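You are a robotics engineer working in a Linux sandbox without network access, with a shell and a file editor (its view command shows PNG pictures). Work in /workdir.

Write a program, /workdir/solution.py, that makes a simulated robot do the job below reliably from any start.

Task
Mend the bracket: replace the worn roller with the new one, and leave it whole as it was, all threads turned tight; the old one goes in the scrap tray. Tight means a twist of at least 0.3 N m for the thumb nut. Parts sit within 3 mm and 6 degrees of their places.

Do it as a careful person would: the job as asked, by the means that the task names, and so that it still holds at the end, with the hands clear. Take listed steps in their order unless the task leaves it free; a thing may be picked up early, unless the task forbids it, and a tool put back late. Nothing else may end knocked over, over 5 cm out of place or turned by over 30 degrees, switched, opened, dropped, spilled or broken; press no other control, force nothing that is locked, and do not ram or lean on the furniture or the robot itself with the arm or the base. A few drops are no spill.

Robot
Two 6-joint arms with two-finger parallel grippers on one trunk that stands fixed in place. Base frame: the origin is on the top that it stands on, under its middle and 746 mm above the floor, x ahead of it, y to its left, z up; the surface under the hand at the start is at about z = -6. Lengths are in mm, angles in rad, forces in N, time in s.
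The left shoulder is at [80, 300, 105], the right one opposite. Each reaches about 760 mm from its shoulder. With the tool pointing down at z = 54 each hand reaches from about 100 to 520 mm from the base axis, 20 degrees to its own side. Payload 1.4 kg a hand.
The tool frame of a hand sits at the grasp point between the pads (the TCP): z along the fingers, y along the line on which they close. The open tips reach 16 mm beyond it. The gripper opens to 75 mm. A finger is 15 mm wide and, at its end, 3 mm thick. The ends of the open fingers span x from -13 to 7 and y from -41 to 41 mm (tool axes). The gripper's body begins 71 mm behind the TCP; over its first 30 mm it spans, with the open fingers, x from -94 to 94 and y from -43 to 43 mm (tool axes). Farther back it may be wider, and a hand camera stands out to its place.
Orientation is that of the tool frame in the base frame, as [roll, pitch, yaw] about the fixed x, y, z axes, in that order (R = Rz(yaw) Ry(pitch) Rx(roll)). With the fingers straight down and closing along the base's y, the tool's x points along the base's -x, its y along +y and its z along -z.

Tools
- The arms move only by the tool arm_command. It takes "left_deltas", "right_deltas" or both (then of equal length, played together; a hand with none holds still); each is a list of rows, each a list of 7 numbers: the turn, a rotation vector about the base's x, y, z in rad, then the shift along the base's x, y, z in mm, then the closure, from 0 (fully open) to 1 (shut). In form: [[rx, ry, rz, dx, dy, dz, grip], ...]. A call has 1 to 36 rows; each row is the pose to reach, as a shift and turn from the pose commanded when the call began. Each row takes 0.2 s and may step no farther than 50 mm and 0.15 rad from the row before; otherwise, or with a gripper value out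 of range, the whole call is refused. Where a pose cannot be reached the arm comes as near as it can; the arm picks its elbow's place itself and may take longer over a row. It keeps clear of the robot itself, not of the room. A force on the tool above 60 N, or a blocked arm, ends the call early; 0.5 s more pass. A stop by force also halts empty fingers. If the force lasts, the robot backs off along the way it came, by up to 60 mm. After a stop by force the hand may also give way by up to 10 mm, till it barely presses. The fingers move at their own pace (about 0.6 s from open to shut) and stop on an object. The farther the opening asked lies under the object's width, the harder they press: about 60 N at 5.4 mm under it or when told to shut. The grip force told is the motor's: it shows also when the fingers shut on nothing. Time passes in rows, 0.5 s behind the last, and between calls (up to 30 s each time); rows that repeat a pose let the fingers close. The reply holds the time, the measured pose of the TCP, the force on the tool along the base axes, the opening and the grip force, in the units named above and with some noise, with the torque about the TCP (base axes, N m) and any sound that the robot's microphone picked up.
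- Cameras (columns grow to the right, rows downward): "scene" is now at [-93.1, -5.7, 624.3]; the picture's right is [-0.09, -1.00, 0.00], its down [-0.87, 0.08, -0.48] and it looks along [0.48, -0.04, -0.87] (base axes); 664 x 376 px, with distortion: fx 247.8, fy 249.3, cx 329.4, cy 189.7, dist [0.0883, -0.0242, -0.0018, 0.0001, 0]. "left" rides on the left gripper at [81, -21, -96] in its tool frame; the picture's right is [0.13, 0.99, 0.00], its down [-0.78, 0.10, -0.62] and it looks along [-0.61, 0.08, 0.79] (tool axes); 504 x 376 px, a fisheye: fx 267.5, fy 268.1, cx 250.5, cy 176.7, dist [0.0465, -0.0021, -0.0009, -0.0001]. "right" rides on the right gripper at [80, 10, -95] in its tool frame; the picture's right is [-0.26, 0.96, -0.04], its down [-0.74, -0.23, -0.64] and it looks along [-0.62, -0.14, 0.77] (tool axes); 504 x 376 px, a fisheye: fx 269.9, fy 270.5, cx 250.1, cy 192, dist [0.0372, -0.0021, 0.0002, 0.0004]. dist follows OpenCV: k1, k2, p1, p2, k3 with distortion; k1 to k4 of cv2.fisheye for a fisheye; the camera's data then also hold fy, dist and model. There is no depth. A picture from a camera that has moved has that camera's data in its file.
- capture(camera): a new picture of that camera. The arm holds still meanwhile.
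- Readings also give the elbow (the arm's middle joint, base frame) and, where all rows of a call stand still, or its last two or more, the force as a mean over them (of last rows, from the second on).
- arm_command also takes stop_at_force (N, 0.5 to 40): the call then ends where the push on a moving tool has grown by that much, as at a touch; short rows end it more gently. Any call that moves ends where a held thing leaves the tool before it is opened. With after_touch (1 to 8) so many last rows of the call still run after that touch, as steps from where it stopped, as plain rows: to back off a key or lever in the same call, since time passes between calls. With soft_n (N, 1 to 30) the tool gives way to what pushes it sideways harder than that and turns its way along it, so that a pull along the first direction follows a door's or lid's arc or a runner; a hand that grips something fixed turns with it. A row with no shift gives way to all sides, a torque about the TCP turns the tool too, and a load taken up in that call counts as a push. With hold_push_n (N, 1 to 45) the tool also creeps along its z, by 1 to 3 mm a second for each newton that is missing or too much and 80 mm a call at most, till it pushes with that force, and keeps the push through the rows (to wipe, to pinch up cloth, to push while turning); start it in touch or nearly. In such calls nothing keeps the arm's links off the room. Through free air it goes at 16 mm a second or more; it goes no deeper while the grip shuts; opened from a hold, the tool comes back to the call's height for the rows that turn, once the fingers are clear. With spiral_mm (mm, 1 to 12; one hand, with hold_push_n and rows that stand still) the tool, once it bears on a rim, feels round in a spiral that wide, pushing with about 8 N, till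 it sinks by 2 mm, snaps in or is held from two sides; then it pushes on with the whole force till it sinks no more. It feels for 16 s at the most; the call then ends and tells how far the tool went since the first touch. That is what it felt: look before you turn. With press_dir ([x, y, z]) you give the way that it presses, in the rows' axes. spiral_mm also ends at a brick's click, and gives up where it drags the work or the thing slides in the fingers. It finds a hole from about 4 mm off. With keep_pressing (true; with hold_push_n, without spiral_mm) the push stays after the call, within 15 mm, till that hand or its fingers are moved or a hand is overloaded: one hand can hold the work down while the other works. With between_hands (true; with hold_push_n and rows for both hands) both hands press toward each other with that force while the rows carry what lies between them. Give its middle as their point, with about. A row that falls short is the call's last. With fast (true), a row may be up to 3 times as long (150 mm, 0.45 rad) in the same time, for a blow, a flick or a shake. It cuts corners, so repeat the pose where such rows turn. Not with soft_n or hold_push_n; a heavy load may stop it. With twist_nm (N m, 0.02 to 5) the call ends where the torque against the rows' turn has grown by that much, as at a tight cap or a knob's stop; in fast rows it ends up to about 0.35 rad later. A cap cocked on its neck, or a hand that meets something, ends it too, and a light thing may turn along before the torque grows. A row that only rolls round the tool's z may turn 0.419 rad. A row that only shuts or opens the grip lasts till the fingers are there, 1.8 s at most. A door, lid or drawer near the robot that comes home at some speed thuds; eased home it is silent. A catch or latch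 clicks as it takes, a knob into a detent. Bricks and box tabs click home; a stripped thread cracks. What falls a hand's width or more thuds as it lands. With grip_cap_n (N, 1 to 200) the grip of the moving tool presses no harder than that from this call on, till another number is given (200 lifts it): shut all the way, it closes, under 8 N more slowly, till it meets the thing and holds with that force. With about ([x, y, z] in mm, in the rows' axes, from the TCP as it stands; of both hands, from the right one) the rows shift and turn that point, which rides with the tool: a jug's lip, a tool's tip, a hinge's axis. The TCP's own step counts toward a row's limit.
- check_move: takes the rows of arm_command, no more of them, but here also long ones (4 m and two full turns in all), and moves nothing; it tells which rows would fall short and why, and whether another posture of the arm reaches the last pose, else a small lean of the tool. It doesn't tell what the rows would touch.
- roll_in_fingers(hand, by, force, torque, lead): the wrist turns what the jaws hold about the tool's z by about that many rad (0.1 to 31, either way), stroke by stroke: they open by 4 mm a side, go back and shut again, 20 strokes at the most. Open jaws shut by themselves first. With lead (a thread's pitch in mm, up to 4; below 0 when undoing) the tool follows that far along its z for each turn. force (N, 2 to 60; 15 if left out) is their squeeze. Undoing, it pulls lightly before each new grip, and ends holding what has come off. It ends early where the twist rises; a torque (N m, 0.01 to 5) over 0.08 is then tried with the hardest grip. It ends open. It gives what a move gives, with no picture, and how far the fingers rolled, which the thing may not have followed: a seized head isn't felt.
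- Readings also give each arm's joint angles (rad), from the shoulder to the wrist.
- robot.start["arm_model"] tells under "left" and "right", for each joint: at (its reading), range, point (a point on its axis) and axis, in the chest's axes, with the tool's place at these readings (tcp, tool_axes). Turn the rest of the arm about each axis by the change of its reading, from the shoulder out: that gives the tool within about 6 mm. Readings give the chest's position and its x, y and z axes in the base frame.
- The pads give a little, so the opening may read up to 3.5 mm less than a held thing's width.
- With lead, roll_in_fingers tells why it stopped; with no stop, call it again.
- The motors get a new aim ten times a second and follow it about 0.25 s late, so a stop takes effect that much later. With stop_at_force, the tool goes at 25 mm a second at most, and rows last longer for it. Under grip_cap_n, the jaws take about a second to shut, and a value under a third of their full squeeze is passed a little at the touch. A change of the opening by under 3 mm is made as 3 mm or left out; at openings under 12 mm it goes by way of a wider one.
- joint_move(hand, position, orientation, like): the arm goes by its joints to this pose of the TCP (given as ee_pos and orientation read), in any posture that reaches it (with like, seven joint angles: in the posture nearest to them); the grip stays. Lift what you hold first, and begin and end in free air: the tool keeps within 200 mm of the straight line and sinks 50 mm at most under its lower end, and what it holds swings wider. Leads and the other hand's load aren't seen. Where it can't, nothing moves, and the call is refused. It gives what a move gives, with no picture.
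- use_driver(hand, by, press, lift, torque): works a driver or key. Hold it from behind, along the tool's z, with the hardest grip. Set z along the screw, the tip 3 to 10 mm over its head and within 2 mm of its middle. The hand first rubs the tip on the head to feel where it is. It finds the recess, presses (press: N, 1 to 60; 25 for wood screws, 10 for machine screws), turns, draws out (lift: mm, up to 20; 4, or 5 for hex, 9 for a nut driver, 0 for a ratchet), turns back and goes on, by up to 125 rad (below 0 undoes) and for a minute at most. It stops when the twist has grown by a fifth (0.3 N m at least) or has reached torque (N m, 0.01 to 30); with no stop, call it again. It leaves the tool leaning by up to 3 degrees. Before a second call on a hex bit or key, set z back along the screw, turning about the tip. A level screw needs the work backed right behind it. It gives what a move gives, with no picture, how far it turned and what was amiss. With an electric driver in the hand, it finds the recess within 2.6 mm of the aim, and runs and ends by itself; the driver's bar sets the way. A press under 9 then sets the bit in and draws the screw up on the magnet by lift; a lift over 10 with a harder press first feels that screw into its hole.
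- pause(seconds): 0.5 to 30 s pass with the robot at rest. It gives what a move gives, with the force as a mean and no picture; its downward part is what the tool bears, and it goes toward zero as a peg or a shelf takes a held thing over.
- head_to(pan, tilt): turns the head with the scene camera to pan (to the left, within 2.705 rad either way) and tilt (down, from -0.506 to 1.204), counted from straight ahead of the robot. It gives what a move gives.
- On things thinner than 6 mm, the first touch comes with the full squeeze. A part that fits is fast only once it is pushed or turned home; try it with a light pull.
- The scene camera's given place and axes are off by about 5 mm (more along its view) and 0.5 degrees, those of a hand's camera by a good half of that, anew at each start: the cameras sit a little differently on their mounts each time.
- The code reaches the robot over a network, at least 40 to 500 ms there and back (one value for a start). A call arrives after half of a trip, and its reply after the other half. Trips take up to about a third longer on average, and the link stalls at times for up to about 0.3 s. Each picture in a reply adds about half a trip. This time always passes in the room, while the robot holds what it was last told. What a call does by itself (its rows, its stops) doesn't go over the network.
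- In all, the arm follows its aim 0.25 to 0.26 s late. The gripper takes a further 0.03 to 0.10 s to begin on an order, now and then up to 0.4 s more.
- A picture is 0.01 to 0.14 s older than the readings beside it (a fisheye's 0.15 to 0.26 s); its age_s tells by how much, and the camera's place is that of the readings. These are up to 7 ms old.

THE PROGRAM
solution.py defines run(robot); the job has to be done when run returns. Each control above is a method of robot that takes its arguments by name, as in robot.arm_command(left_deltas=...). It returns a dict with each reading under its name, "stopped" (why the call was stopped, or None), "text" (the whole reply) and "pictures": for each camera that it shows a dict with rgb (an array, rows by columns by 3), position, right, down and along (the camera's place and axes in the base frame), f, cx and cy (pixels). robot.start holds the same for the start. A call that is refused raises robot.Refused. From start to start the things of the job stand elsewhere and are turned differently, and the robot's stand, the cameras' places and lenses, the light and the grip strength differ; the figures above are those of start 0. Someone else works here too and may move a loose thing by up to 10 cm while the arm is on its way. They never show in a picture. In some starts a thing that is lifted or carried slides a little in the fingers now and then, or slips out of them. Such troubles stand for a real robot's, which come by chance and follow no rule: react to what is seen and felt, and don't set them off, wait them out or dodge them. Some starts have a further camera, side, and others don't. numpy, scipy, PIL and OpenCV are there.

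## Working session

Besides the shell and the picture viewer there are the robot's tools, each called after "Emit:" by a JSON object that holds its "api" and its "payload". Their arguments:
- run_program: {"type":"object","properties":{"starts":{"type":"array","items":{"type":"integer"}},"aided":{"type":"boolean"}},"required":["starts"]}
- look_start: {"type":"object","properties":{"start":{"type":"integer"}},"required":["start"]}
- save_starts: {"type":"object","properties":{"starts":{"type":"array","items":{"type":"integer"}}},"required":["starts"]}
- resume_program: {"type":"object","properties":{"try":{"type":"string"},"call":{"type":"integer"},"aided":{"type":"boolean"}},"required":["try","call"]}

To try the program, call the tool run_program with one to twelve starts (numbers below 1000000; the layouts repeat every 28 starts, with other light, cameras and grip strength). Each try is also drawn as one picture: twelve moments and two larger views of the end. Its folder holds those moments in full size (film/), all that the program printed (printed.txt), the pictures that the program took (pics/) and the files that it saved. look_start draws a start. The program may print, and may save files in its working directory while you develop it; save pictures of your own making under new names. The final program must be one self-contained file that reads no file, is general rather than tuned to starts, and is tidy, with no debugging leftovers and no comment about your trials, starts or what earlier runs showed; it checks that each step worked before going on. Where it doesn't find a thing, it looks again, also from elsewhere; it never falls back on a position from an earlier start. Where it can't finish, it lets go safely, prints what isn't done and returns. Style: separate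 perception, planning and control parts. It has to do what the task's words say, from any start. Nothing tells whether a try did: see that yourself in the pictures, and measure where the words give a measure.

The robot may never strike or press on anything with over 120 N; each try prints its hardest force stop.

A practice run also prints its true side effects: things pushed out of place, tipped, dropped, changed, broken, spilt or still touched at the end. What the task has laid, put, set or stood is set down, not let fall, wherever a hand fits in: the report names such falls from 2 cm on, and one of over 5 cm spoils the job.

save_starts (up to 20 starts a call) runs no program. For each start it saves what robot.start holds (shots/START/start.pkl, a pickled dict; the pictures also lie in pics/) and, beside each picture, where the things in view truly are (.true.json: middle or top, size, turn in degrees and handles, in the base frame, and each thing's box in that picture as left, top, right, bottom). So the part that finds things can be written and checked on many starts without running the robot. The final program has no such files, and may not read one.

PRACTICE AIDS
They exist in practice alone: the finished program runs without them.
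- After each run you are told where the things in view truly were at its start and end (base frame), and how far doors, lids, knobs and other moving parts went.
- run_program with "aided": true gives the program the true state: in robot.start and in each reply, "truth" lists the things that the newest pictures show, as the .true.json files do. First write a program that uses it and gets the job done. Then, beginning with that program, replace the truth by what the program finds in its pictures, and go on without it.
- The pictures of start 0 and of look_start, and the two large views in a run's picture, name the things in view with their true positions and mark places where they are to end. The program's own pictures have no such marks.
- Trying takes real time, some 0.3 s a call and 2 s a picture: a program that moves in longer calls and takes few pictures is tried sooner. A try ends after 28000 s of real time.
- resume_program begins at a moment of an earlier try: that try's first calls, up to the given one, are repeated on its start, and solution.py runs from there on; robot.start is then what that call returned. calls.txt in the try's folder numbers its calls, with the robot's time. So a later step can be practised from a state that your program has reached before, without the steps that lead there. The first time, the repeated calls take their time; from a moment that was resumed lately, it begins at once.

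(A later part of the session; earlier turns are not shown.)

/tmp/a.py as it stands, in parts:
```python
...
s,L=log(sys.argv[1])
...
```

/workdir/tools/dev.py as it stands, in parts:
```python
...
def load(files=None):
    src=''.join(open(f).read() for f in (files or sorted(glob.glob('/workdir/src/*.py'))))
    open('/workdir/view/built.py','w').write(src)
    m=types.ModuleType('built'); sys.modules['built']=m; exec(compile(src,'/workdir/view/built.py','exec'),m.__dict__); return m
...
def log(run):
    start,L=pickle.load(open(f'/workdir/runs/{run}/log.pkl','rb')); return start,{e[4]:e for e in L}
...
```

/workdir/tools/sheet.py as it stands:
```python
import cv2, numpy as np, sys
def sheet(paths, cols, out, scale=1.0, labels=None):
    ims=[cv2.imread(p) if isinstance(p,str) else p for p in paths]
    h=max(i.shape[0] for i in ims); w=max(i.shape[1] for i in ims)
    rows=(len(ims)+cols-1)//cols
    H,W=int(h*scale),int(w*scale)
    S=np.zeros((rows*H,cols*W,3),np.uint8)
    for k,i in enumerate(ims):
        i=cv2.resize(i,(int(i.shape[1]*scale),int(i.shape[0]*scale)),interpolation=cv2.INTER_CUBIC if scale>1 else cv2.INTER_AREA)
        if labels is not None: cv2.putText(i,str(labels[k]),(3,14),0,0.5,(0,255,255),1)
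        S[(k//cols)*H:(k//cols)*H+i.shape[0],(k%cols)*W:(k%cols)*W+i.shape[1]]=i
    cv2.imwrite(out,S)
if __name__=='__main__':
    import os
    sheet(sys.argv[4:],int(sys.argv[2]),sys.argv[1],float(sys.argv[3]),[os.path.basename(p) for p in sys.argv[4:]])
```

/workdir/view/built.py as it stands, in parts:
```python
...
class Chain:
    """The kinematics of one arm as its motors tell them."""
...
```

```bash
cd /workdir && cat src/d_photo.py && cat tools/dev.py
```

```text
# ======================================================================================
# Perception: pictures
# ======================================================================================

class Lens:
    """Maps between points in a camera's frame and its pixels."""

    def __init__(self, picture):
        self.focal = np.array([picture["f"], picture.get("fy", picture["f"])], float)
        self.centre = np.array([picture["cx"], picture["cy"]], float)
        self.fisheye = picture.get("model") == "fisheye"
        self.k = np.r_[picture.get("dist", []), np.zeros(5)][:5]

    def _bend(self, angle):
        return 1 + angle ** 2 * np.polyval(self.k[3::-1], angle ** 2)

    def project(self, points):
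        if self.fisheye:
            off = np.hypot(points[..., 0], points[..., 1]) + 1e-9
            angle = np.arctan2(off, points[..., 2])
            flat = points[..., :2] * (angle * self._bend(np.minimum(angle, 1.3)) / off)[..., None]
        else:
            k1, k2, p1, p2, k3 = self.k
            x, y = np.moveaxis(points[..., :2] / np.maximum(points[..., 2:], 1.0), -1, 0)
            r2 = np.minimum(x * x + y * y, 2.6)
            gain = 1 + r2 * (k1 + r2 * (k2 + r2 * k3)) + 2 * (p1 * y + p2 * x).clip(-0.1, 0.1)
            flat = np.stack([x * gain + p2 * r2, y * gain + p1 * r2], -1)
        return flat * self.focal + self.centre

    def rays(self, pixels):
        flat = (np.asarray(pixels, float) - self.centre) / self.focal
        if self.fisheye:
            angle = off = norm(flat, axis=-1, keepdims=True) + 1e-9
            for _ in range(8):
                angle = off / self._bend(angle)
            return np.concatenate([flat * np.sin(angle) / off, np.cos(angle)], -1)
        rays = np.concatenate([flat, np.ones_like(flat[..., :1])], -1)
        for _ in range(12):
            rays[..., :2] -= 0.8 * (self.project(rays) - pixels) / self.focal
        return rays / norm(rays, axis=-1, keepdims=True)


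def stated_pose(picture):
    pose = pose_of(picture["position"])
    axes = np.array([picture["right"], picture["down"], picture["along"]]).T
    pose[:3, :3] = Rotation.from_matrix(axes).as_matrix()
    return pose


class Match:
    """How a model lies on a picture: its offset from the guess, how firmly, and how well."""

    def __init__(self, offset, information, pull, fitting):
        self.offset, self.information, self.pull = offset, information, pull
        self.count = len(fitting)
        self.quality = fitting.sum() / max(self.count, 12)


class Photo:
    """A picture and the pose of its camera."""

    def __init__(self, picture, camera):
        self.lens, self.camera = Lens(picture), camera
        self.rgb = cv2.GaussianBlur(np.asarray(picture["rgb"], np.float32), (0, 0), 0.5)
        self.blocked = np.ones(self.rgb.shape[:2], np.uint8)
        self.blocked[5:-5, 5:-5] = 0

    def pixels(self, points):
        return self.lens.project(apply(inv(self.camera), points))

    def on_level(self, pixels, height):
        """Where the rays through these pixels cross a level plane."""
        rays = self.lens.rays(pixels) @ self.camera[:3, :3].T
        return self.camera[:3, 3] + rays * (height - self.camera[2, 3]) / np.minimum(rays[..., 2:], -1e-3)

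    def block(self, corners, margin=4):
        """Leaves out what a convex piece of the robot covers."""
        share = np.linspace(0, 1, 5)[:, None, None, None]
        points = (corners[:, None] * share + corners[None] * (1 - share)).reshape(-1, 3)
        hull = cv2.convexHull(self.pixels(points).clip(-3000, 3000).round().astype(np.int32))
        cv2.fillConvexPoly(self.blocked, hull, 1)
        cv2.polylines(self.blocked, [hull], True, 1, 2 * margin)

    def block_balls(self, centres, radii):
        local = apply(inv(self.camera), centres)
        depths = norm(local, axis=1) if self.lens.fisheye else local[:, 2]
        for point, radius, depth in zip(local, radii, depths):
            if point[2] > 0.3 * norm(point):
                centre = tuple(int(c) for c in self.lens.project(point))
                cv2.circle(self.blocked, centre, int(self.lens.focal[0] * radius / depth) + 1, 1, -1)

    @staticmethod
    def pick(image, pixels):
        column, row = np.moveaxis(pixels.round().astype(int), -1, 0)
        return image[row.clip(0, image.shape[0] - 1), column.clip(0, image.shape[1] - 1)]

    def shows(self, points):
        return self.pick(self.blocked, self.pixels(points)) == 0

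    def unhidden(self, points, model, size, owners=None, margin=0.8):
        """Which of the points neither the robot nor a solid of the model hides."""
        clear, number = self.shows(points), 0
        for solids, pose in model:
            back = inv(pose)
            eye = apply(back, self.camera[:3, 3]) / size
            local = apply(back, points) / size
            for solid in solids:
                asked = clear if owners is None else clear & (owners != number)
                if not solid.is_mark:
                    clear[np.flatnonzero(asked)[solid.hides(eye, local[asked], margin)]] = False
                number += 1
        return clear

    def edges(self, model, size, others=()):
        """The model's visible edge points, with their outward normals in the picture and tints."""
        columns = []
        for solids, pose in model:
            eye = apply(inv(pose), self.camera[:3, 3]) / size
            for solid in solids:
                points, tangents, outward, seen = solid.outline(eye)
                seen = seen & (solid.tint is not None)
                tint = EITHER if solid.tint is None else solid.tint
                columns.append((apply(pose, points[seen] * size), tangents[seen] @ pose[:3, :3].T,
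                                outward[seen] @ pose[:3, :3].T, np.tile(tint, (seen.sum(), 1)),
                                np.full(seen.sum(), len(columns))))
        points, tangents, outward, tints, owners = (np.concatenate(c) for c in zip(*columns))
        keep = self.unhidden(points, list(model) + list(others), size, owners)
        points, pixels = points[keep], self.pixels(points[keep])
        normals = self.normals(points, tangents[keep])
        sense = (normals * (self.pixels(points + 0.1 * outward[keep]) - pixels)).sum(1)
        return points, normals * np.sign(sense)[:, None], tints[keep]

    def normals(self, points, tangents):
        way = self.pixels(points + 0.1 * tangents) - self.pixels(points)
        return way[:, ::-1] * [1, -1] / (norm(way, axis=1, keepdims=True) + 1e-12)

    @staticmethod
    def contrast(change, tints):
        return np.where(tints.any(-1), (change * tints).sum(-1), norm(change, axis=-1))

    def snap(self, pixels, normals, tints, reach):
        """The likeliest edge along each normal, and a weight from 0 to 1 for it."""
        steps = np.arange(-reach - 1.5, reach + 1.6, 0.5)
        profile = 0
        for side in (-1, 0, 1):
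            line = (pixels + side * normals[:, ::-1] * [1, -1])[:, None] + normals[:, None] * steps[:, None]
            profile = profile + cv2.remap(self.rgb, line.astype(np.float32), None, cv2.INTER_CUBIC,
                                          borderMode=cv2.BORDER_REPLICATE) / 3
        response = self.contrast((profile[:, :-4] - profile[:, 4:]) / 2, tints[:, None])
        before, peak, after, steps = response[:, :-2], response[:, 1:-1], response[:, 2:], steps[3:-3]
        merit = np.sqrt(np.abs(peak)) * np.exp(-(steps / reach) ** 2)
        merit *= (peak >= before) & (peak > after) & (peak > 3.5)
        best = np.arange(len(pixels)), merit.argmax(1)
        found = merit[best] > 0
        between = 0.25 * (before - after)[best] / np.minimum((before - 2 * peak + after)[best], -1e-6)
        shift = (steps[best[1]] + between) * found
        return pixels + normals * shift[:, None], np.minimum(peak[best] / 12, 1) * found

    def slopes(self, points, frame):
        """How the points' pixels move with the six small motions of the frame."""
        return jacobian(lambda six: self.pixels(apply(frame @ nudge(six) @ inv(frame), points)), np.zeros(6))

    def guesses(self, edges_at, frame, doubt, count):
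        """A few offsets within the doubt at which the edges lie on the picture's gradients."""
        rows, columns = np.gradient(cv2.GaussianBlur(self.rgb, (0, 0), 2.0), axis=(0, 1))
        gradient = np.stack([columns, rows], -1) * (self.blocked == 0)[..., None, None]
        points, normals, tints = edges_at(np.eye(4))
        random = np.random.default_rng(0)
        some = random.permutation(len(points))[:160]
        local, normals, tints = apply(inv(frame), points[some]), normals[some], tints[some]
        root = np.linalg.cholesky(doubt)
        best = np.zeros((1, 6))
        for width, many in ((1.2, 3000), (0.3, 1200), (0.1, 800)):
            offsets = np.vstack([best, best[np.arange(many) % len(best)]
                                 + random.normal(0, width, (many, 6)) @ root.T])
            turned = Rotation.from_rotvec(offsets[:, 3:]).as_matrix() @ local.T
            pixels = self.pixels(apply(frame, turned.transpose(0, 2, 1) + offsets[:, None, :3]))
            change = -(self.pick(gradient, pixels) * normals[:, None].astype(np.float32)).sum(-1)
            order = np.argsort(-self.contrast(change, tints).clip(-3, 8).sum(1))[:20]
            best, pixels = offsets[order], pixels[order]
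        kept = [0]
        for k in range(1, len(best)):
            if min(np.abs(pixels[k] - pixels[j]).mean() for j in kept) > 2:
                kept.append(k)
        return list(best[kept[:count]])

    def refine(self, edges_at, frame, doubt, offset, reaches):
        prior = inv(doubt)
        for reach in reaches:
            moved = frame @ nudge(offset)
            points, normals, tints = edges_at(moved @ inv(frame))
            if len(points) < 6:
                return Match(offset, np.zeros((6, 6)), np.zeros(6), np.zeros(len(points)))
            pixels = self.pixels(points)
            found, trust = self.snap(pixels, normals, tints, reach)
            slopes = (self.slopes(points, moved) * normals[..., None]).sum(1)
            wanted = ((found - pixels) * normals).sum(1) + slopes @ offset
            variance = 0.15 + 0.001 * len(points)  # neighbouring edge points share their errors
            for width in (0.6, 0.4, 0.3, 0.3, 0.3):
                miss = wanted - slopes @ offset
                weighted = slopes.T * trust / (1 + (miss / (width * reach)) ** 2) ** 1.5 / variance
                offset = np.linalg.solve(weighted @ slopes + prior, weighted @ wanted)
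        return Match(offset, weighted @ slopes, weighted @ wanted, np.sqrt(trust) * (np.abs(miss) < 1.0))

    def match_edges(self, edges_at, frame, doubt, good):
        """Fits edges whose frame is uncertain by the covariance doubt; searches if the fit is not good."""
        best = self.refine(edges_at, frame, doubt, np.zeros(6), (5, 3, 2, 2))
        if best.quality < good and len(edges_at(np.eye(4))[0]) >= 6:
            for offset in self.guesses(edges_at, frame, doubt, 3):
                other = self.refine(edges_at, frame, doubt, offset, (6, 4, 3, 2, 2))
                best = max(best, other, key=lambda match: match.quality)
        return best

    def match(self, model, size, doubt, others=(), good=1.0):
        """Fits a model, moved as one piece about the frame of its first member."""
        def edges_at(motion):
            return self.edges([(solids, motion @ pose) for solids, pose in model], size, others)
        return self.match_edges(edges_at, model[0][1], doubt, good)


# ======================================================================================
# Perception: the hand in its own camera
# ======================================================================================

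TIP = 16.0
FULL_OPENING = 75.0
# Cross sections of a finger in the tool frame: rear and front x, inner and outer y from its pad, z.
FINGER = np.array([(-7.0, 6.06, -0.09, 2.76, 15.95), (-30.1, 5.93, 1.11, 7.6, -10.77),
                   (-59.7, 6.13, 2.65, 21.65, -45.0), (-76.0, 6.2, 3.0, 29.0, -62.0), (-80.0, 6.2, 3.0, 29.0, -75.0)])
PALM = np.array([(x, y, z) for x in (-90, 8) for y in (-70, 70) for z in (-68, -130)], float)


def hand_pieces(opening):
    """The corners of convex pieces that cover the gripper, in the tool frame."""
    return [PALM] + [np.array([(x, side * (opening / 2 + y), cut[4]) for cut in cuts for x in cut[:2] for y in cut[2:4]])
                     for side in (1, -1) for cuts in (FINGER[:2], FINGER[1:])]


def finger_outline(opening):
    """Points and tangents on the outline that the open fingers show to their camera."""
    points, tangents = [], []
    for side in (1, -1):
        def corner(cut, x, y):
            return np.array([FINGER[cut, x], side * (opening / 2 + FINGER[cut, y]), FINGER[cut, 4]])
        rear = corner(0, 0, 2)
        chain = [rear + 0.8 * (corner(2, 0, 2) - rear), rear, corner(0, 1, 2), corner(0, 1, 3),
                 corner(1, 1, 3), corner(2, 1, 3)]
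        for start, end, count in zip(chain, chain[1:], (24, 4, 1, 12, 20)):
            points += [start + (end - start) * (k + 1) / (count + 1) for k in range(count)]
            tangents += [side * (end - start) / norm(end - start)] * count
    return np.array(points), np.array(tangents)


def find_mount(picture, stated, opening):
    """The camera's true pose in the tool frame, from the fingers' outline, and the fit's quality."""
    photo = Photo(picture, stated)
    points, tangents = finger_outline(opening)

    def edges_at(motion):
        moved = apply(motion, points)
        return moved, photo.normals(moved, tangents @ motion[:3, :3].T), np.tile(DARK, (len(points), 1))
    match = photo.match_edges(edges_at, stated, spread(2.5, 2.5, 4, 0.004, 0.004, 0.004), 1.1)
    return stated @ inv(nudge(match.offset)), match.quality


import sys,glob,types,pickle,numpy as np,cv2
sys.path.insert(0,'/workdir/tools')
from sheet import sheet
np.set_printoptions(precision=2,suppress=True,linewidth=200)
def load(files=None):
    src=''.join(open(f).read() for f in (files or sorted(glob.glob('/workdir/src/*.py'))))
    open('/workdir/view/built.py','w').write(src)
    m=types.ModuleType('built'); sys.modules['built']=m; exec(compile(src,'/workdir/view/built.py','exec'),m.__dict__); return m
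def draw(photo,pts=None,z=2,rot=True,col=(0,255,0),im=None):
    if im is None: im=cv2.resize(photo.rgb.clip(0,255).astype(np.uint8)[:,:,::-1],None,fx=z,fy=z,interpolation=cv2.INTER_CUBIC)
    if pts is not None and len(pts):
        for u in photo.pixels(pts): cv2.circle(im,tuple(np.round(((u+0.5)*z-0.5)*8).astype(int)),7,col,-1,cv2.LINE_AA,3)
    return cv2.rotate(im,cv2.ROTATE_180) if rot else im
class FakeRobot:
    class Refused(Exception): pass
    def check_move(s,**k): return {'text':'every row is in reach'}
def state(m,run,k):
    R=FakeRobot()
    class U(pickle.Unpickler):
        def persistent_load(s,key): return R if key=='robot' else m.__dict__[key]
    n,start,d=U(open(f'/workdir/runs/{run}/state{k}.pkl','rb')).load()
    R.start=start
    j=m.Job.__new__(m.Job); j.__dict__.update(d); return j
def log(run):
    start,L=pickle.load(open(f'/workdir/runs/{run}/log.pkl','rb')); return start,{e[4]:e for e in L}
def pic(L,n):
    p=dict(list(L[n][2]['pictures'].values())[0]); p['rgb']=cv2.imdecode(p['rgb'],1); return p
def at_pic(m,j,L,n):
    "sets the arm to where it was at capture n and gives the photo"
    side=L[n][1]['camera']; arm=[a for a in j.arms if a.side==side][0]
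    for k in range(n,min(L)-1,-1):
        if 'left_opening' in L[k][2]:
            for a in j.arms: a._read(L[k][2])
            break
    p=pic(L,n); arm.angles=arm.chain.inverse(m.stated_pose(p)@m.inv(arm.stated_mount),arm.angles)
    return j.scene.photo(arm,p)
```

```bash
cd /workdir && for d in runs/020_*; do echo "=== $d"; grep -v '^ ' $d/trace.txt | grep -v '^==' | cut -c1-150 | uniq -c | head -14; grep '^==' $d/trace.txt | tail -1 | cut -c1-100; done; cat tools/tr.sh
```

```text
=== runs/020_start104
      1 While trying to fit the bush: the bush isn't on its seat
      5 While trying to fit the bush: the bush caught on its post
      1 Not done: fit the bush; fit the bush; fit the thumb nut; fit the thumb nut; take the hands clear
== step 17 take the hands clear call 832 t 1658.5 size 0.9324 bracket [ 418.87 -152.02 -107.92]
=== runs/020_start105
      1 While trying to fit the spacer: the spacer is out of reach
      3 While trying to fit the spacer: the fingers missed the spacer
      1 While trying to fit the spacer: the spacer is out of reach
      1 While trying to fit the spacer: the fingers missed the spacer
      1 Not done: fit the spacer; fit the axle brace; fit the idler arm; fit the bush; fit the bush; fit the thumb nut; fit the thumb nut; take the hands clea
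== step 14 take the hands clear call 869 t 1271.2 size 0.9433 bracket [ 376.31 -156.72 -121.16]
=== runs/020_start32
      1 The roller is replaced and both thumb nuts are tight.
== step 18 take the hands clear call 1428 t 1792.2 size 0.9489 bracket [ 274.04 -143.64  -50.19]
=== runs/020_start33
      1 While trying to take off the idler arm: the idler arm slipped out of the fingers
      1 While trying to fit the bush: the bush isn't on its seat
      1 The roller is replaced and both thumb nuts are tight.
== step 18 take the hands clear call 1169 t 1751.5 size 0.9700 bracket [ 426.17 -142.46  -47.74]
=== runs/020_start34
      1 While trying to fit the axle brace: the axle brace slipped out of the fingers
      1 The roller is replaced and both thumb nuts are tight.
== step 18 take the hands clear call 1377 t 2020.2 size 0.9613 bracket [248.31 -71.88 -46.35]
=== runs/020_start35
      1 While trying to take off the axle brace: the axle brace slipped out of the fingers
      1 While trying to put the worn roller in the scrap tray: the worn roller slipped out of the fingers
      1 While trying to fit the bush: the bush isn't on its seat
      2 While trying to fit the bush: the bush can't be found
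      1 While trying to fit the bush: the bush slipped out of the fingers
      2 While trying to fit the bush: the bush caught on its post
      1 Not done: fit the bush; fit the bush; fit the thumb nut; fit the thumb nut; take the hands clear
== step 17 take the hands clear call 964 t 1501.5 size 0.9560 bracket [ 363.69 -201.14 -102.46]
=== runs/020_start36
      1 While trying to take off the thumb nut: the hands would be in each other's way
      3 While trying to take off the bush: the fingers missed the bush
      6 While trying to fit the bush: the fingers missed the bush
      1 Not done: fit the bush; fit the bush; fit the thumb nut; fit the thumb nut; take the hands clear
== step 17 take the hands clear call 935 t 1334.9 size 0.9295 bracket [ 387.7  -138.89  -92.42]
=== runs/020_start38
      1 While trying to take off the thumb nut: the hands would be in each other's way
      2 While trying to fit the bush: the bush isn't on its seat
      5 While trying to fit the bush: the bush can't be found
      1 Not done: fit the bush; fit the thumb nut; fit the thumb nut; take the hands clear
== step 18 take the hands clear call 1067 t 1622.4 size 0.9281 bracket [ 432.14 -210.65  -76.46]
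=== runs/020_start39
      6 While trying to fit the bush: the right arm was cut short: out of reach
      1 Not done: fit the bush; fit the thumb nut; fit the thumb nut; take the hands clear
      6 While trying to lay down what is held: the right arm was cut short: out of reach
      6 While trying to take the hands clear: the right arm was cut short: out of reach
== step 18 take the hands clear call 1030 t 1286.4 size 0.9712 bracket [380.26 -88.81 -64.64]
=== runs/020_start40
      1 While trying to fit the bush: the bush isn't on its seat
      5 While trying to fit the bush: the bush can't be found
      1 Not done: fit the bush; fit the bush; fit the thumb nut; fit the thumb nut; take the hands clear
== step 17 take the hands clear call 1032 t 1564.0 size 0.9612 bracket [ 332.17 -198.16  -71.33]
=== runs/020_start43
      1 While trying to take off the thumb nut: the left arm was cut short: out of reach
      5 While trying to take off the thumb nut: something is in the left hand's way
      1 Not done: take off the thumb nut; take off the thumb nut; take off the bush; take off the bush; take off the idler arm; take off the axle brace; take 
      6 While trying to take the hands clear: something is in the left hand's way
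== step 3 take the hands clear call 233 t 180.6 size 0.9409 bracket [ 254.92  -75.25 -146.04]
=== runs/020_start98
      1 While trying to take off the thumb nut: the hands would be in each other's way
      1 While trying to fit the thumb nut: the hands would be in each other's way
      1 The roller is replaced and both thumb nuts are tight.
== step 18 take the hands clear call 1178 t 1940.4 size 0.9255 bracket [ 424.06 -124.19  -51.68]
#!/bin/bash
# tr.sh run from to : compact trace between call numbers
awk -v a=${2:-0} -v b=${3:-99999} '{n=($1=="#")?$2:$1; if (n+0>0) cur=n+0; if ((cur>=a&&cur<=b)) print}' /workdir/runs/$1/trace.txt | sed -E 's/ +/ /g; s/\[ /[/g; s/ \]/]/g; s/ play//; s/<(attempt|remove|install)//g; s/_m<//; s/look_at_bracket<look_at_bracket/bracket/; s/ err \[[^]]*\]/'"${ERR:+&}"'/' | cut -c1-${W:-190}
```

```bash
cd /workdir && grep -n '^==\|^While' runs/020_start36/trace.txt | cut -c1-110 | sed -n 4,12p; a=$(grep '== step 2 ' runs/020_start36/trace.txt | sed -E 's/.* call ([0-9]+).*/\1/'); ERR=1 W=210 tools/tr.sh 020_start36 $a $((a+62)) | grep -v ' match ' | head -70
```

```text
327:== step 1 take off the thumb nut call 327 t 340.2 size 0.9338 bracket [ 387.92 -141.76  -92.85]
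421:== step 2 take off the bush call 423 t 543.2 size 0.9307 bracket [ 388.27 -140.25  -92.65]
431:While trying to take off the bush: the fingers missed the bush
443:While trying to take off the bush: the fingers missed the bush
456:While trying to take off the bush: the fingers missed the bush
481:== step 3 take off the bush call 476 t 621.7 size 0.9307 bracket [ 387.5  -139.05  -92.54]
504:== step 4 take off the idler arm call 498 t 652.8 size 0.9305 bracket [ 387.42 -138.63  -92.38]
527:== step 5 take off the axle brace call 520 t 688.2 size 0.9305 bracket [ 387.99 -139.72  -92.59]
551:== step 6 take off the spacer call 543 t 725.0 size 0.9304 bracket [ 387.81 -139.38  -92.42]
 423 spot thumb nut True [349.3 -367.2 -0.6]
== step 2 take off the bush call 423 t 543.2 size 0.9307 bracket [388.27 -140.25 -92.65]
 424 [move<travel<hover] r tips [243.5 -30.6 137.5] err [-0.4 0.8 2. 1.7 3.5 1.2] F [-2.4 0.5 -2.4] Tz 0.0 o 41.2
 425 [travel<hover<reach_down_to] r tips [-94.7 -1.2 115.7] err [1.2 0.5 2.7 -2.7 8.4 3.] F [1. 0.5 0.9] Tz 0.03 o 38.1
 427 [move<reach_down_to<take_off] r tips [-95. -0.5 116.8] err [0.5 0.3 1.8 -2.3 4.6 6.3] F [-1.2 -1.8 0.] Tz -0.01 o 38.1
 428 [move<reach_down_to<take_off] r tips [-95.3 -0.2 89.4] err [0.1 0.3 1.3 2.3 1.7 2.3] F [3.5 1.9 1.9] Tz 0.0 o 38.1
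 429 [settle<reach_down_to<take_off] r tips [-94. 0.7 89.2] err [0.2 -1.2 1.5 1.4 1.7 5.3] F [0.3 0.2 -0.5] Tz -0.05 o 38.1
 430 [settle<reach_down_to<take_off] r tips [-94.8 -0.9 90.3] err [0.8 0.4 0.5 2.3 2.7 2.3] F [-0.4 0.4 -1.1] Tz 0.03 o 38.1
 431 [shut<grip<take_off] r tips [-94.8 -0.6 94.] err [0.3 0.3 -3. -2.6 -3.1 -2.7] F [-0.8 -1.6 -0.1] Tz -0.01 o 20.5
 432 [open<grip<take_off] r tips [-94.6 -1.3 92.1] err [1.1 0.4 -1.2 -2.6 -2.1 -3.7] F [0.1 1.1 0.2] Tz -0.01 o 36.6
While trying to take off the bush: the fingers missed the bush
 433 [move<travel<hover] r tips [-94.8 -1.1 141.8] err [0.7 0.5 -2.1 -2.7 -14.3 -1.8] F [-2.5 -1.4 -2.2] Tz 0.0 o 36.6
 434 [travel<hover<look_at_post] r tips [-94.6 -0.4 141.7] err [0.4 -0.1 -2. -2.8 -15.3 -1.9] F [-0.4 -0.3 -0.7] Tz 0.02 o 75.0
 436 [travel<hover<reach_down_to] r tips [-95. 0.3 119.] err [-0.2 -0.1 -0.3 1.3 -0.4 -4.] F [-0.3 -0.6 -0.6] Tz 0.01 o 48.0
 438 [move<reach_down_to<take_off] r tips [-94.4 -0.3 119.8] err [0.5 -0.2 -1. -2. 3.5 1.] F [-1.7 -1.2 -0.2] Tz -0.01 o 36.0
 439 [move<reach_down_to<take_off] r tips [-94.3 0.3 89.8] err [0.3 -0.7 1. -2. 3.7 1.] F [0.8 1.2 1.5] Tz -0.01 o 36.0
 440 [settle<reach_down_to<take_off] r tips [-95.4 -0.3 91.] err [-0. 0.5 -0.2 -2.1 1.7 -1.] F [-0.8 -0.9 -0.3] Tz 0.0 o 36.0
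 441 [shut<grip<take_off] r tips [-95.6 -0. 94.3] err [-0.6 0.5 -3.2 1.8 -5.3 -1.1] F [-0.8 -1.2 0.1] Tz -0.05 o 20.5
 442 [open<grip<take_off] r tips [-95.8 0.3 94.3] err [-0.9 0.4 -3.1 2. -5.3 0.9] F [-0.3 0.2 -0.6] Tz 0.02 o 37.5
While trying to take off the bush: the fingers missed the bush
 443 [move<travel<hover] r tips [-95.9 1.3 142.2] err [-1.7 -0.1 -2.2 1.6 -21.4 0.9] F [-0.4 0.2 -0.9] Tz -0.02 o 37.5
 444 [travel<hover<look_at_post] r tips [-97.1 2.5 141.6] err [-3.2 -0. -1.6 1.6 -25.3 1.6] F [0.2 0.1 0.3] Tz 0.04 o 75.0
 446 [travel<hover<reach_down_to] r tips [-93.2 1.1 117.5] err [0.4 -2. 1.2 1.7 1.3 0.1] F [-0.1 -0.1 0.7] Tz -0.04 o 48.0
 448 [move<reach_down_to<take_off] r tips [-94.5 0.2 117.5] err [0.2 -0.5 1.1 -0.5 3.2 -2.7] F [1.4 0.9 -0.7] Tz -0.05 o 36.0
 449 [move<reach_down_to<take_off] r tips [-95.2 0.5 89.2] err [-0.3 -0.1 1.6 -0.4 4.3 -2.7] F [1.7 0.8 0.5] Tz -0.01 o 36.0
 450 [settle<reach_down_to<take_off] r tips [-95.1 0.3 89.1] err [-0.1 -0.1 1.6 -0.4 4.3 -2.7] F [0.4 0.3 0.7] Tz 0.03 o 36.0
 451 [settle<reach_down_to<take_off] r tips [-95.3 0.2 91.7] err [-0.4 0.1 -0.8 0.3 -2.7 4.2] F [0.6 -0.6 0.] Tz -0.01 o 36.0
 452 [shut<grip<take_off] r tips [-95.2 -0.3 94.6] err [-0.2 0.3 -3.5 -0.2 -5.6 0.2] F [-0.5 0.8 -0.7] Tz 0.01 o 20.5
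 453 [open<grip<take_off] r tips [-95.2 -0.4 94.6] err [-0.1 0.4 -3.5 -0.2 -5.6 0.2] F [-0.1 -0.8 -0.2] Tz -0.01 o 37.5
While trying to take off the bush: the fingers missed the bush
 454 [move<travel<hover] r tips [-98.3 3.1 143.9] err [-4.5 0.5 -3.5 -0.7 -31.5 -0.] F [-3.3 -2.2 -2.4] Tz 0.02 o 37.5
 455 [travel<hover<look_at_post] r tips [-97.3 2.3 142.2] err [-3.2 0.3 -2.1 3.6 -24.7 -0.5] F [-0.5 -0.6 -1.] Tz 0.02 o 75.0
 457 [travel<hover<reach_down_to] r tips [-95.1 -1.2 118.6] err [0.8 0.8 0.1 5. 3.9 -2.4] F [2.8 1.7 1.] Tz 0.0 o 38.8
 459 [move<reach_down_to<take_off] r tips [-95. -0.7 119.9] err [0.4 0.4 -1.1 2.1 2. -1.5] F [-0.9 -0.7 -1.] Tz -0.01 o 36.0
 460 [move<reach_down_to<take_off] r tips [-92.8 -0.9 89.7] err [2. -1. 0.9 2.6 11. 2.6] F [-1.4 -1.9 -1.7] Tz 0.0 o 36.0
 461 [settle<reach_down_to<take_off] r tips [-95.8 -0.6 90.7] err [-0. 1. 0.2 -0.7 -0.8 0.5] F [-2.5 -1.6 -1.1] Tz 0.03 o 36.0
 462 [shut<grip<take_off] r tips [-95.7 -0.3 93.8] err [-0.4 0.7 -2.7 -1.8 -5.7 0.5] F [-1.1 -1.1 -0.6] Tz -0.01 o 20.5
 463 [move<draw_off<take_off] r tips [-96.1 -0.3 113.7] err [-0.7 1. -3.4 -1.1 -10.7 -1.6] F [-0.9 -0.6 -1.] Tz -0.01 o 20.5 part [-96. -0.5 106.9]
 464 [move<draw_off<take_off] r tips [-95.2 0.5 132.2] err [-0.6 -0.2 -2.2 -2. -9.9 0.4] F [-4.2 -2.1 -2.4] Tz -0.01 o 20.5 part [-95. 0.3 125.5]
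 466 [travel<lay_aside] r tips [197.4 -110.4 147.4] err [-0.5 0. -0.9 -4.5 -2.8 -2.8] F [0.8 0. -0.1] Tz -0.01 o 20.1 part [197.3 -110.7 140.7]
 468 [move<set_down<lay_aside] r tips [198.2 -111.4 29.4] err [0.1 -0.8 -3.1 -4.4 -8.1 -0.8] F [0.1 -0.3 0.] Tz -0.01 o 20.1 part [198.2 -111.6 22.7]
 469 gauge True r tips [198.5 -111.1 29.8] err [-0.2 -1.1 -3.4 -3.8 -9.4 -1.] F [0.1 -0.3 0.] Tz -0.01 o 20.1 part [198.5 -110.9 23.3]
 470 [move<set_down<lay_aside] r tips [197.9 -110.8 17.4] err [-0.8 -0.4 -3.1 -4.3 -9.6 -0.9] F [0.5 -0.2 0.1] Tz -0.01 o 20.1 part [197.8 -110.6 10.9]
 471 [settle<set_down<lay_aside] r tips [197.4 -111.4 15.6] err [-0. -0. -1.5 -4. -1.7 -0.8] F [0.1 -0.8 0.6] Tz 0.03 o 20.1 part [197.4 -111.3 9.1]
 472 [move<set_down<lay_aside] r tips [197. -111. 6.2] err [-0.6 0.4 -3.7 -3.7 -2.8 1.1] F [0. 0.9 2.7] Tz 0.0 o 20.5 part [197. -110.8 -0.3]
 473 [move<set_down<lay_aside] r tips [197.1 -111. 6.2] err [-0.5 0.3 -1.7 -3.7 -2.8 1.1] F [-0.5 0.6 2.4] Tz 0.05 o 20.5 part [197.1 -110.8 -0.3]
 474 [open<let_go<release] r tips [197.5 -111.6 4.7] err [0.2 -0.1 -0.3 -3.8 -2.9 1.2] F [0.6 -0.3 -0.1] Tz 0.0 o 35.3
 475 [move<set_down<lay_aside] r tips [196.9 -113.7 50.5] err [2.4 0.4 1.8 -3.7 2.5 1.2] F [0.4 -0.5 0.1] Tz -0.01 o 35.3
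 476 spot bush True [276.6 -318.4 -0.2]
== step 3 take off the bush call 476 t 621.7 size 0.9307 bracket [387.5 -139.05 -92.54]
 477 [move<travel<hover] r tips [196.4 -111.9 138.8] err [0.7 0.9 0.8 -3.6 4.7 1.2] F [-0.4 -0.1 -0.8] Tz 0.03 o 35.3
 478 [travel<hover<reach_down_to] r tips [94.8 -0.1 121.] err [0.1 0.2 -2.3 -3.1 -5. 5.2] F [-0.2 0.2 0.3] Tz -0.04 o 35.3
 480 [move<reach_down_to<take_off] r tips [95.6 -0.5 119.4] err [0.6 -0.5 -0.9 -3. 6. 3.3] F [-1.3 0.1 0.3] Tz -0.04 o 35.3
 481 [move<reach_down_to<take_off] r tips [95.2 1.2 92.2] err [-1. -0.4 -1.5 -3.1 0.1 2.3] F [0.5 -0.2 0.5] Tz 0.0 o 35.3
 482 [settle<reach_down_to<take_off] r tips [95.4 -1. 88.7] err [1. -0.2 1.8 -2.9 7. 3.4] F [1.6 -0.2 0.8] Tz 0.01 o 35.3
 483 [settle<reach_down_to<take_off] r tips [95.3 -1.1 89.4] err [1.1 -0. 1.2 -3.1 7. -2.6] F [-0.1 -1.1 -0.2] Tz 0.01 o 35.3
 484 [settle<reach_down_to<take_off] r tips [94.5 0.1 91.3] err [-0.2 0.4 -0.6 3. -2.9 -0.7] F [-1.4 -0.6 0.1] Tz 0.01 o 35.3
 485 [shut<grip<take_off] r tips [94.5 0.2 92.3] err [-0.3 0.4 -1.6 3. -5.9 -3.7] F [0.1 -0.7 0.3] Tz 0.01 o 19.8
```

```bash
cd /workdir && cat tools/aims.py; python tools/aims.py 020_start36 427 462 | cut -c1-200
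```

```text
"aims.py run from to : commanded (integrated) against read joint angles"
import sys; sys.path.insert(0,'/workdir/tools')
from dev import *
from scipy.spatial.transform import Rotation as R
m=load(); s,L=log(sys.argv[1]); a,b=int(sys.argv[2]),int(sys.argv[3])
ch={k:m.Chain(s,k) for k in('left','right')}
def rd(r,k): return m.pose_of(r[k+'_ee_pos'],R.from_euler('xyz',r[k+'_orientation']).as_rotvec())
cmd={k:rd(s,k) for k in ch}
for n in sorted(L):
    name,kw,r=L[n][:3]
    if name!='arm_command': continue
    for k in ch:
        if k+'_deltas' in kw:
            d=np.array(kw[k+'_deltas'][-1]); P=cmd[k].copy(); P[:3,:3]=m.rotation(d[:3])@P[:3,:3]; P[:3,3]+=d[3:6]; cmd[k]=P
            q=np.array(r[k+'_joint angles'])[m.JOINTS]
            if a<=n<=b:
                qc=ch[k].inverse(P,q); print(n,k[0],len(kw[k+'_deltas']),r['time'],'q',q.round(2),'cmd-q',None if qc is None else ((qc-q)*1000).round(), (P-rd(r,k))[:3,3].round(1),r['stopped'] or '')
        if r['stopped'] or 'out of reach' in r['text']: cmd[k]=rd(r,k)
427 r 1 551.8 q [0.65 0.68 0.91 1.42 1.57 0.  ] cmd-q [ 2. -3. -3. -1.  3. -4.] [1.2 0.3 2. ] 
428 r 4 553.4 q [0.66 0.66 1.05 1.3  1.57 0.  ] cmd-q [-1. -1. -4.  2.  1. -3.] [ 1.2 -0.3  1.8] 
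429 r 1 554.4 q [0.65 0.66 1.05 1.3  1.57 0.  ] cmd-q [ 2. -4. -6.  3. -1. -5.] [0.6 0.8 2.9] 
430 r 1 555.5 q [0.66 0.66 1.06 1.3  1.57 0.  ] cmd-q [ -2.  -0. -12.   3.  -2.  -7.] [1.7 0.5 3. ] 
431 r 1 557.8 q [ 0.66  0.65  1.05  1.31  1.57 -0.  ] cmd-q [ 0.  5. -5. -2.  1. -2.] [ 1.4  0.6 -0.5] 
432 r 1 558.9 q [ 0.66  0.65  1.06  1.3   1.56 -0.  ] cmd-q [  0.   5. -14.   3.   3.  -2.] [2.  0.8 1.3] 
433 r 3 560.5 q [0.66 0.69 0.81 1.5  1.57 0.  ] cmd-q [ -1.  14. -25.  11.   2.  -4.] [ 2.   0.5 -0. ] 
434 r 4 562.1 q [ 0.65  0.69  0.81  1.5   1.56 -0.  ] cmd-q [  1.  15. -27.  15.   4.  -2.] [ 1.6  0.6 -0.3] 
436 r 5 565.1 q [ 0.66  0.68  0.9   1.42  1.57 -0.  ] cmd-q [-2.  3. -8.  3. -1. -1.] [0.9 0.4 0.7] 
438 r 1 567.2 q [0.66 0.68 0.9  1.43 1.57 0.  ] cmd-q [ 1.  2. -6. -2.  2. -3.] [1.4 0.9 0.3] 
439 r 4 568.9 q [0.65 0.66 1.05 1.3  1.57 0.  ] cmd-q [ 3.  0. -9.  2.  3. -3.] [0.9 1.  2.2] 
440 r 1 569.9 q [0.66 0.66 1.04 1.31 1.57 0.  ] cmd-q [ 1. -2. -3. -2.  4. -2.] [1.3 0.4 1.7] 
441 r 1 571.9 q [0.66 0.66 1.04 1.31 1.57 0.  ] cmd-q [-1.  3. -1. -4. -1. -3.] [ 1.1  0.2 -1.4] 
442 r 1 573.2 q [0.66 0.66 1.04 1.31 1.57 0.  ] cmd-q [-1.  3. -1. -2. -1. -3.] [ 0.8  0.1 -1.4] 
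443 r 3 574.8 q [0.66 0.7  0.79 1.5  1.57 0.  ] cmd-q [ -0.  10. -15.  11.  -1.  -4.] [-0.1 -0.  -0.9] 
444 r 4 576.5 q [0.66 0.7  0.79 1.5  1.57 0.  ] cmd-q [-1.  6. -7. 13. -1. -5.] [-1.1 -1.2 -0.7] 
446 r 5 579.6 q [ 0.65  0.68  0.91  1.42  1.57 -0.  ] cmd-q [  4.   4. -15.   9.   0.   0.] [-0.4  1.9  2. ] 
448 r 1 581.7 q [ 0.65  0.68  0.91  1.42  1.57 -0.  ] cmd-q [  1.   0. -10.   5.   3.   2.] [0.5 0.3 2.3] 
449 r 4 583.4 q [ 0.65  0.66  1.04  1.31  1.57 -0.  ] cmd-q [ 3. -8.  2. -0.  3.  1.] [0.1 0.3 2.8] 
450 r 1 584.4 q [ 0.66  0.66  1.05  1.3   1.57 -0.  ] cmd-q [ 1. -9. -1. -0.  4.  4.] [-0.1  0.2  4. ] 
451 r 1 585.4 q [0.66 0.65 1.06 1.3  1.57 0.  ] cmd-q [ 1. -5. -3.  3.  3. -1.] [-0.2 -0.   2.6] 
452 r 1 587.4 q [0.66 0.65 1.05 1.31 1.57 0.  ] cmd-q [ 1. -1.  1. -3.  3.  2.] [ 0.3  0.1 -0.1] 
453 r 1 588.6 q [0.66 0.65 1.05 1.31 1.57 0.  ] cmd-q [ 1. -1.  2. -3.  3.  1.] [ 0.4  0.1 -0.1] 
454 r 3 590.4 q [0.66 0.7  0.78 1.5  1.57 0.  ] cmd-q [ 0.  1.  4. 11.  3. -1.] [-2.7 -2.4 -1.3] 
455 r 4 592.1 q [0.66 0.7  0.79 1.5  1.57 0.  ] cmd-q [ 0.  3. -1. 13. -1. -1.] [-1.8 -1.6 -0.3] 
457 r 5 595.7 q [0.66 0.68 0.91 1.43 1.57 0.  ] cmd-q [-2. -0. -5.  1. -4. -2.] [ 0.7 -0.2  1.7] 
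459 r 1 597.5 q [0.66 0.68 0.9  1.43 1.57 0.  ] cmd-q [-1. -3.  1. -2. -2.  0.] [0.6 0.1 0.4] 
460 r 4 599.2 q [0.66 0.66 1.05 1.31 1.57 0.  ] cmd-q [ 1. -5. -4. -4. -1. -0.] [0.9 1.8 2.8] 
461 r 1 600.2 q [0.66 0.66 1.05 1.3  1.57 0.  ] cmd-q [ 0. -3. -6.  1.  0. -3.] [1.2 0.4 2.6] 
462 r 1 602.3 q [0.66 0.65 1.05 1.3  1.57 0.  ] cmd-q [ 0.  0. -1. -3.  0. -3.] [ 0.9  0.6 -0.4] 
```

```bash
cd /workdir && cat /tmp/a.py; grep -h 'out of reach' runs/020_start43/trace.txt runs/020_start39/trace.txt | grep '#' | cut -c1-420 | head -8; grep -c 'arm_command.*out of reach' runs/0{16,18,20}_*/trace.txt | grep -v ':0'; python - <<'E'
import sys; sys.path.insert(0,'tools')
from dev import *
m=load(); s,L=log('020_start43')
print(m.Chain(s,'left').limits.T)
for n in sorted(L):
    if L[n][0]=='arm_command' and 'out of reach' in L[n][2]['text']:
        print(n,[l for l in L[n][2]['text'].split('\n') if 'reach' in l or 'joint ang' in l], len(L[n][1].get('left_deltas',[])))
E
```

```text
import sys; sys.path.insert(0,'/workdir/tools')
from dev import *
s,L=log(sys.argv[1])
for n in map(int,sys.argv[2:]):
    e=L[n]; print('---',n,e[0],{k:(np.round(v[0],2).tolist(),np.round(v[-1],2).tolist(),len(v)) if 'deltas' in k else v for k,v in e[1].items()}); 
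    print(' | '.join(l for l in e[2]['text'].split('\n') if not l.startswith(('chest','head','time')) and 'torque' not in l and 'grip_force' not in l)[:1100])
   # 206 arm_command ["left hand out of reach, approached as far as the arm can: row 9 (row 9: the arm would meet the robot's body; short by 10.0 mm and 0.035 rad)"]
   # 1013 arm_command ['right hand out of reach, approached as far as the arm can: row 14 (row 14: joint 4 at its end (1 is at the shoulder); short by 6.0 mm and 0.035 rad)']
   # 1014 arm_command ['right hand out of reach, approached as far as the arm can: row 1 (row 1: joint 4 at its end (1 is at the shoulder); short by 14.0 mm and 0.0 rad)']
   # 1015 arm_command ['right hand out of reach, approached as far as the arm can: row 1 (row 1: joint 4 at its end (1 is at the shoulder); short by 15.0 mm and 0.0 rad)']
   # 1016 arm_command ['right hand out of reach, approached as far as the arm can: row 1 (row 1: joint 4 at its end (1 is at the shoulder); short by 14.0 mm and 0.0 rad)']
   # 1017 arm_command ['right hand out of reach, approached as far as the arm can: row 1 (row 1: joint 4 at its end (1 is at the shoulder); short by 12.0 mm and 0.0 rad)']
   # 1018 arm_command ['right hand out of reach, approached as far as the arm can: row 1 (row 1: joint 4 at its end (1 is at the shoulder); short by 11.0 mm and 0.017 rad)']
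   # 1020 arm_command ['right hand out of reach, approached as far as the arm can: row 1 (row 1: joint 4 at its end (1 is at the shoulder); short by 10.0 mm and 0.017 rad)']
runs/016_start41/trace.txt:7
runs/016_start46/trace.txt:4
runs/018_start55/trace.txt:2
runs/018_start69/trace.txt:1
runs/020_start39/trace.txt:18
runs/020_start43/trace.txt:1
[[-2.58 -1.54  0.03 -1.54  0.03 -2.06]
 [ 3.02  2.06  3.05  1.54  3.11  2.06]]
206 ['left_joint angles: [1.52, 0.429, 0.0, 1.731, 0.724, 1.592, -1.436]', "left hand out of reach, approached as far as the arm can: row 9 (row 9: the arm would meet the robot's body; short by 10.0 mm and 0.035 rad)", 'right_joint angles: [-0.407, -0.208, 0.0, 1.747, 1.515, 1.536, -0.066]'] 9
```

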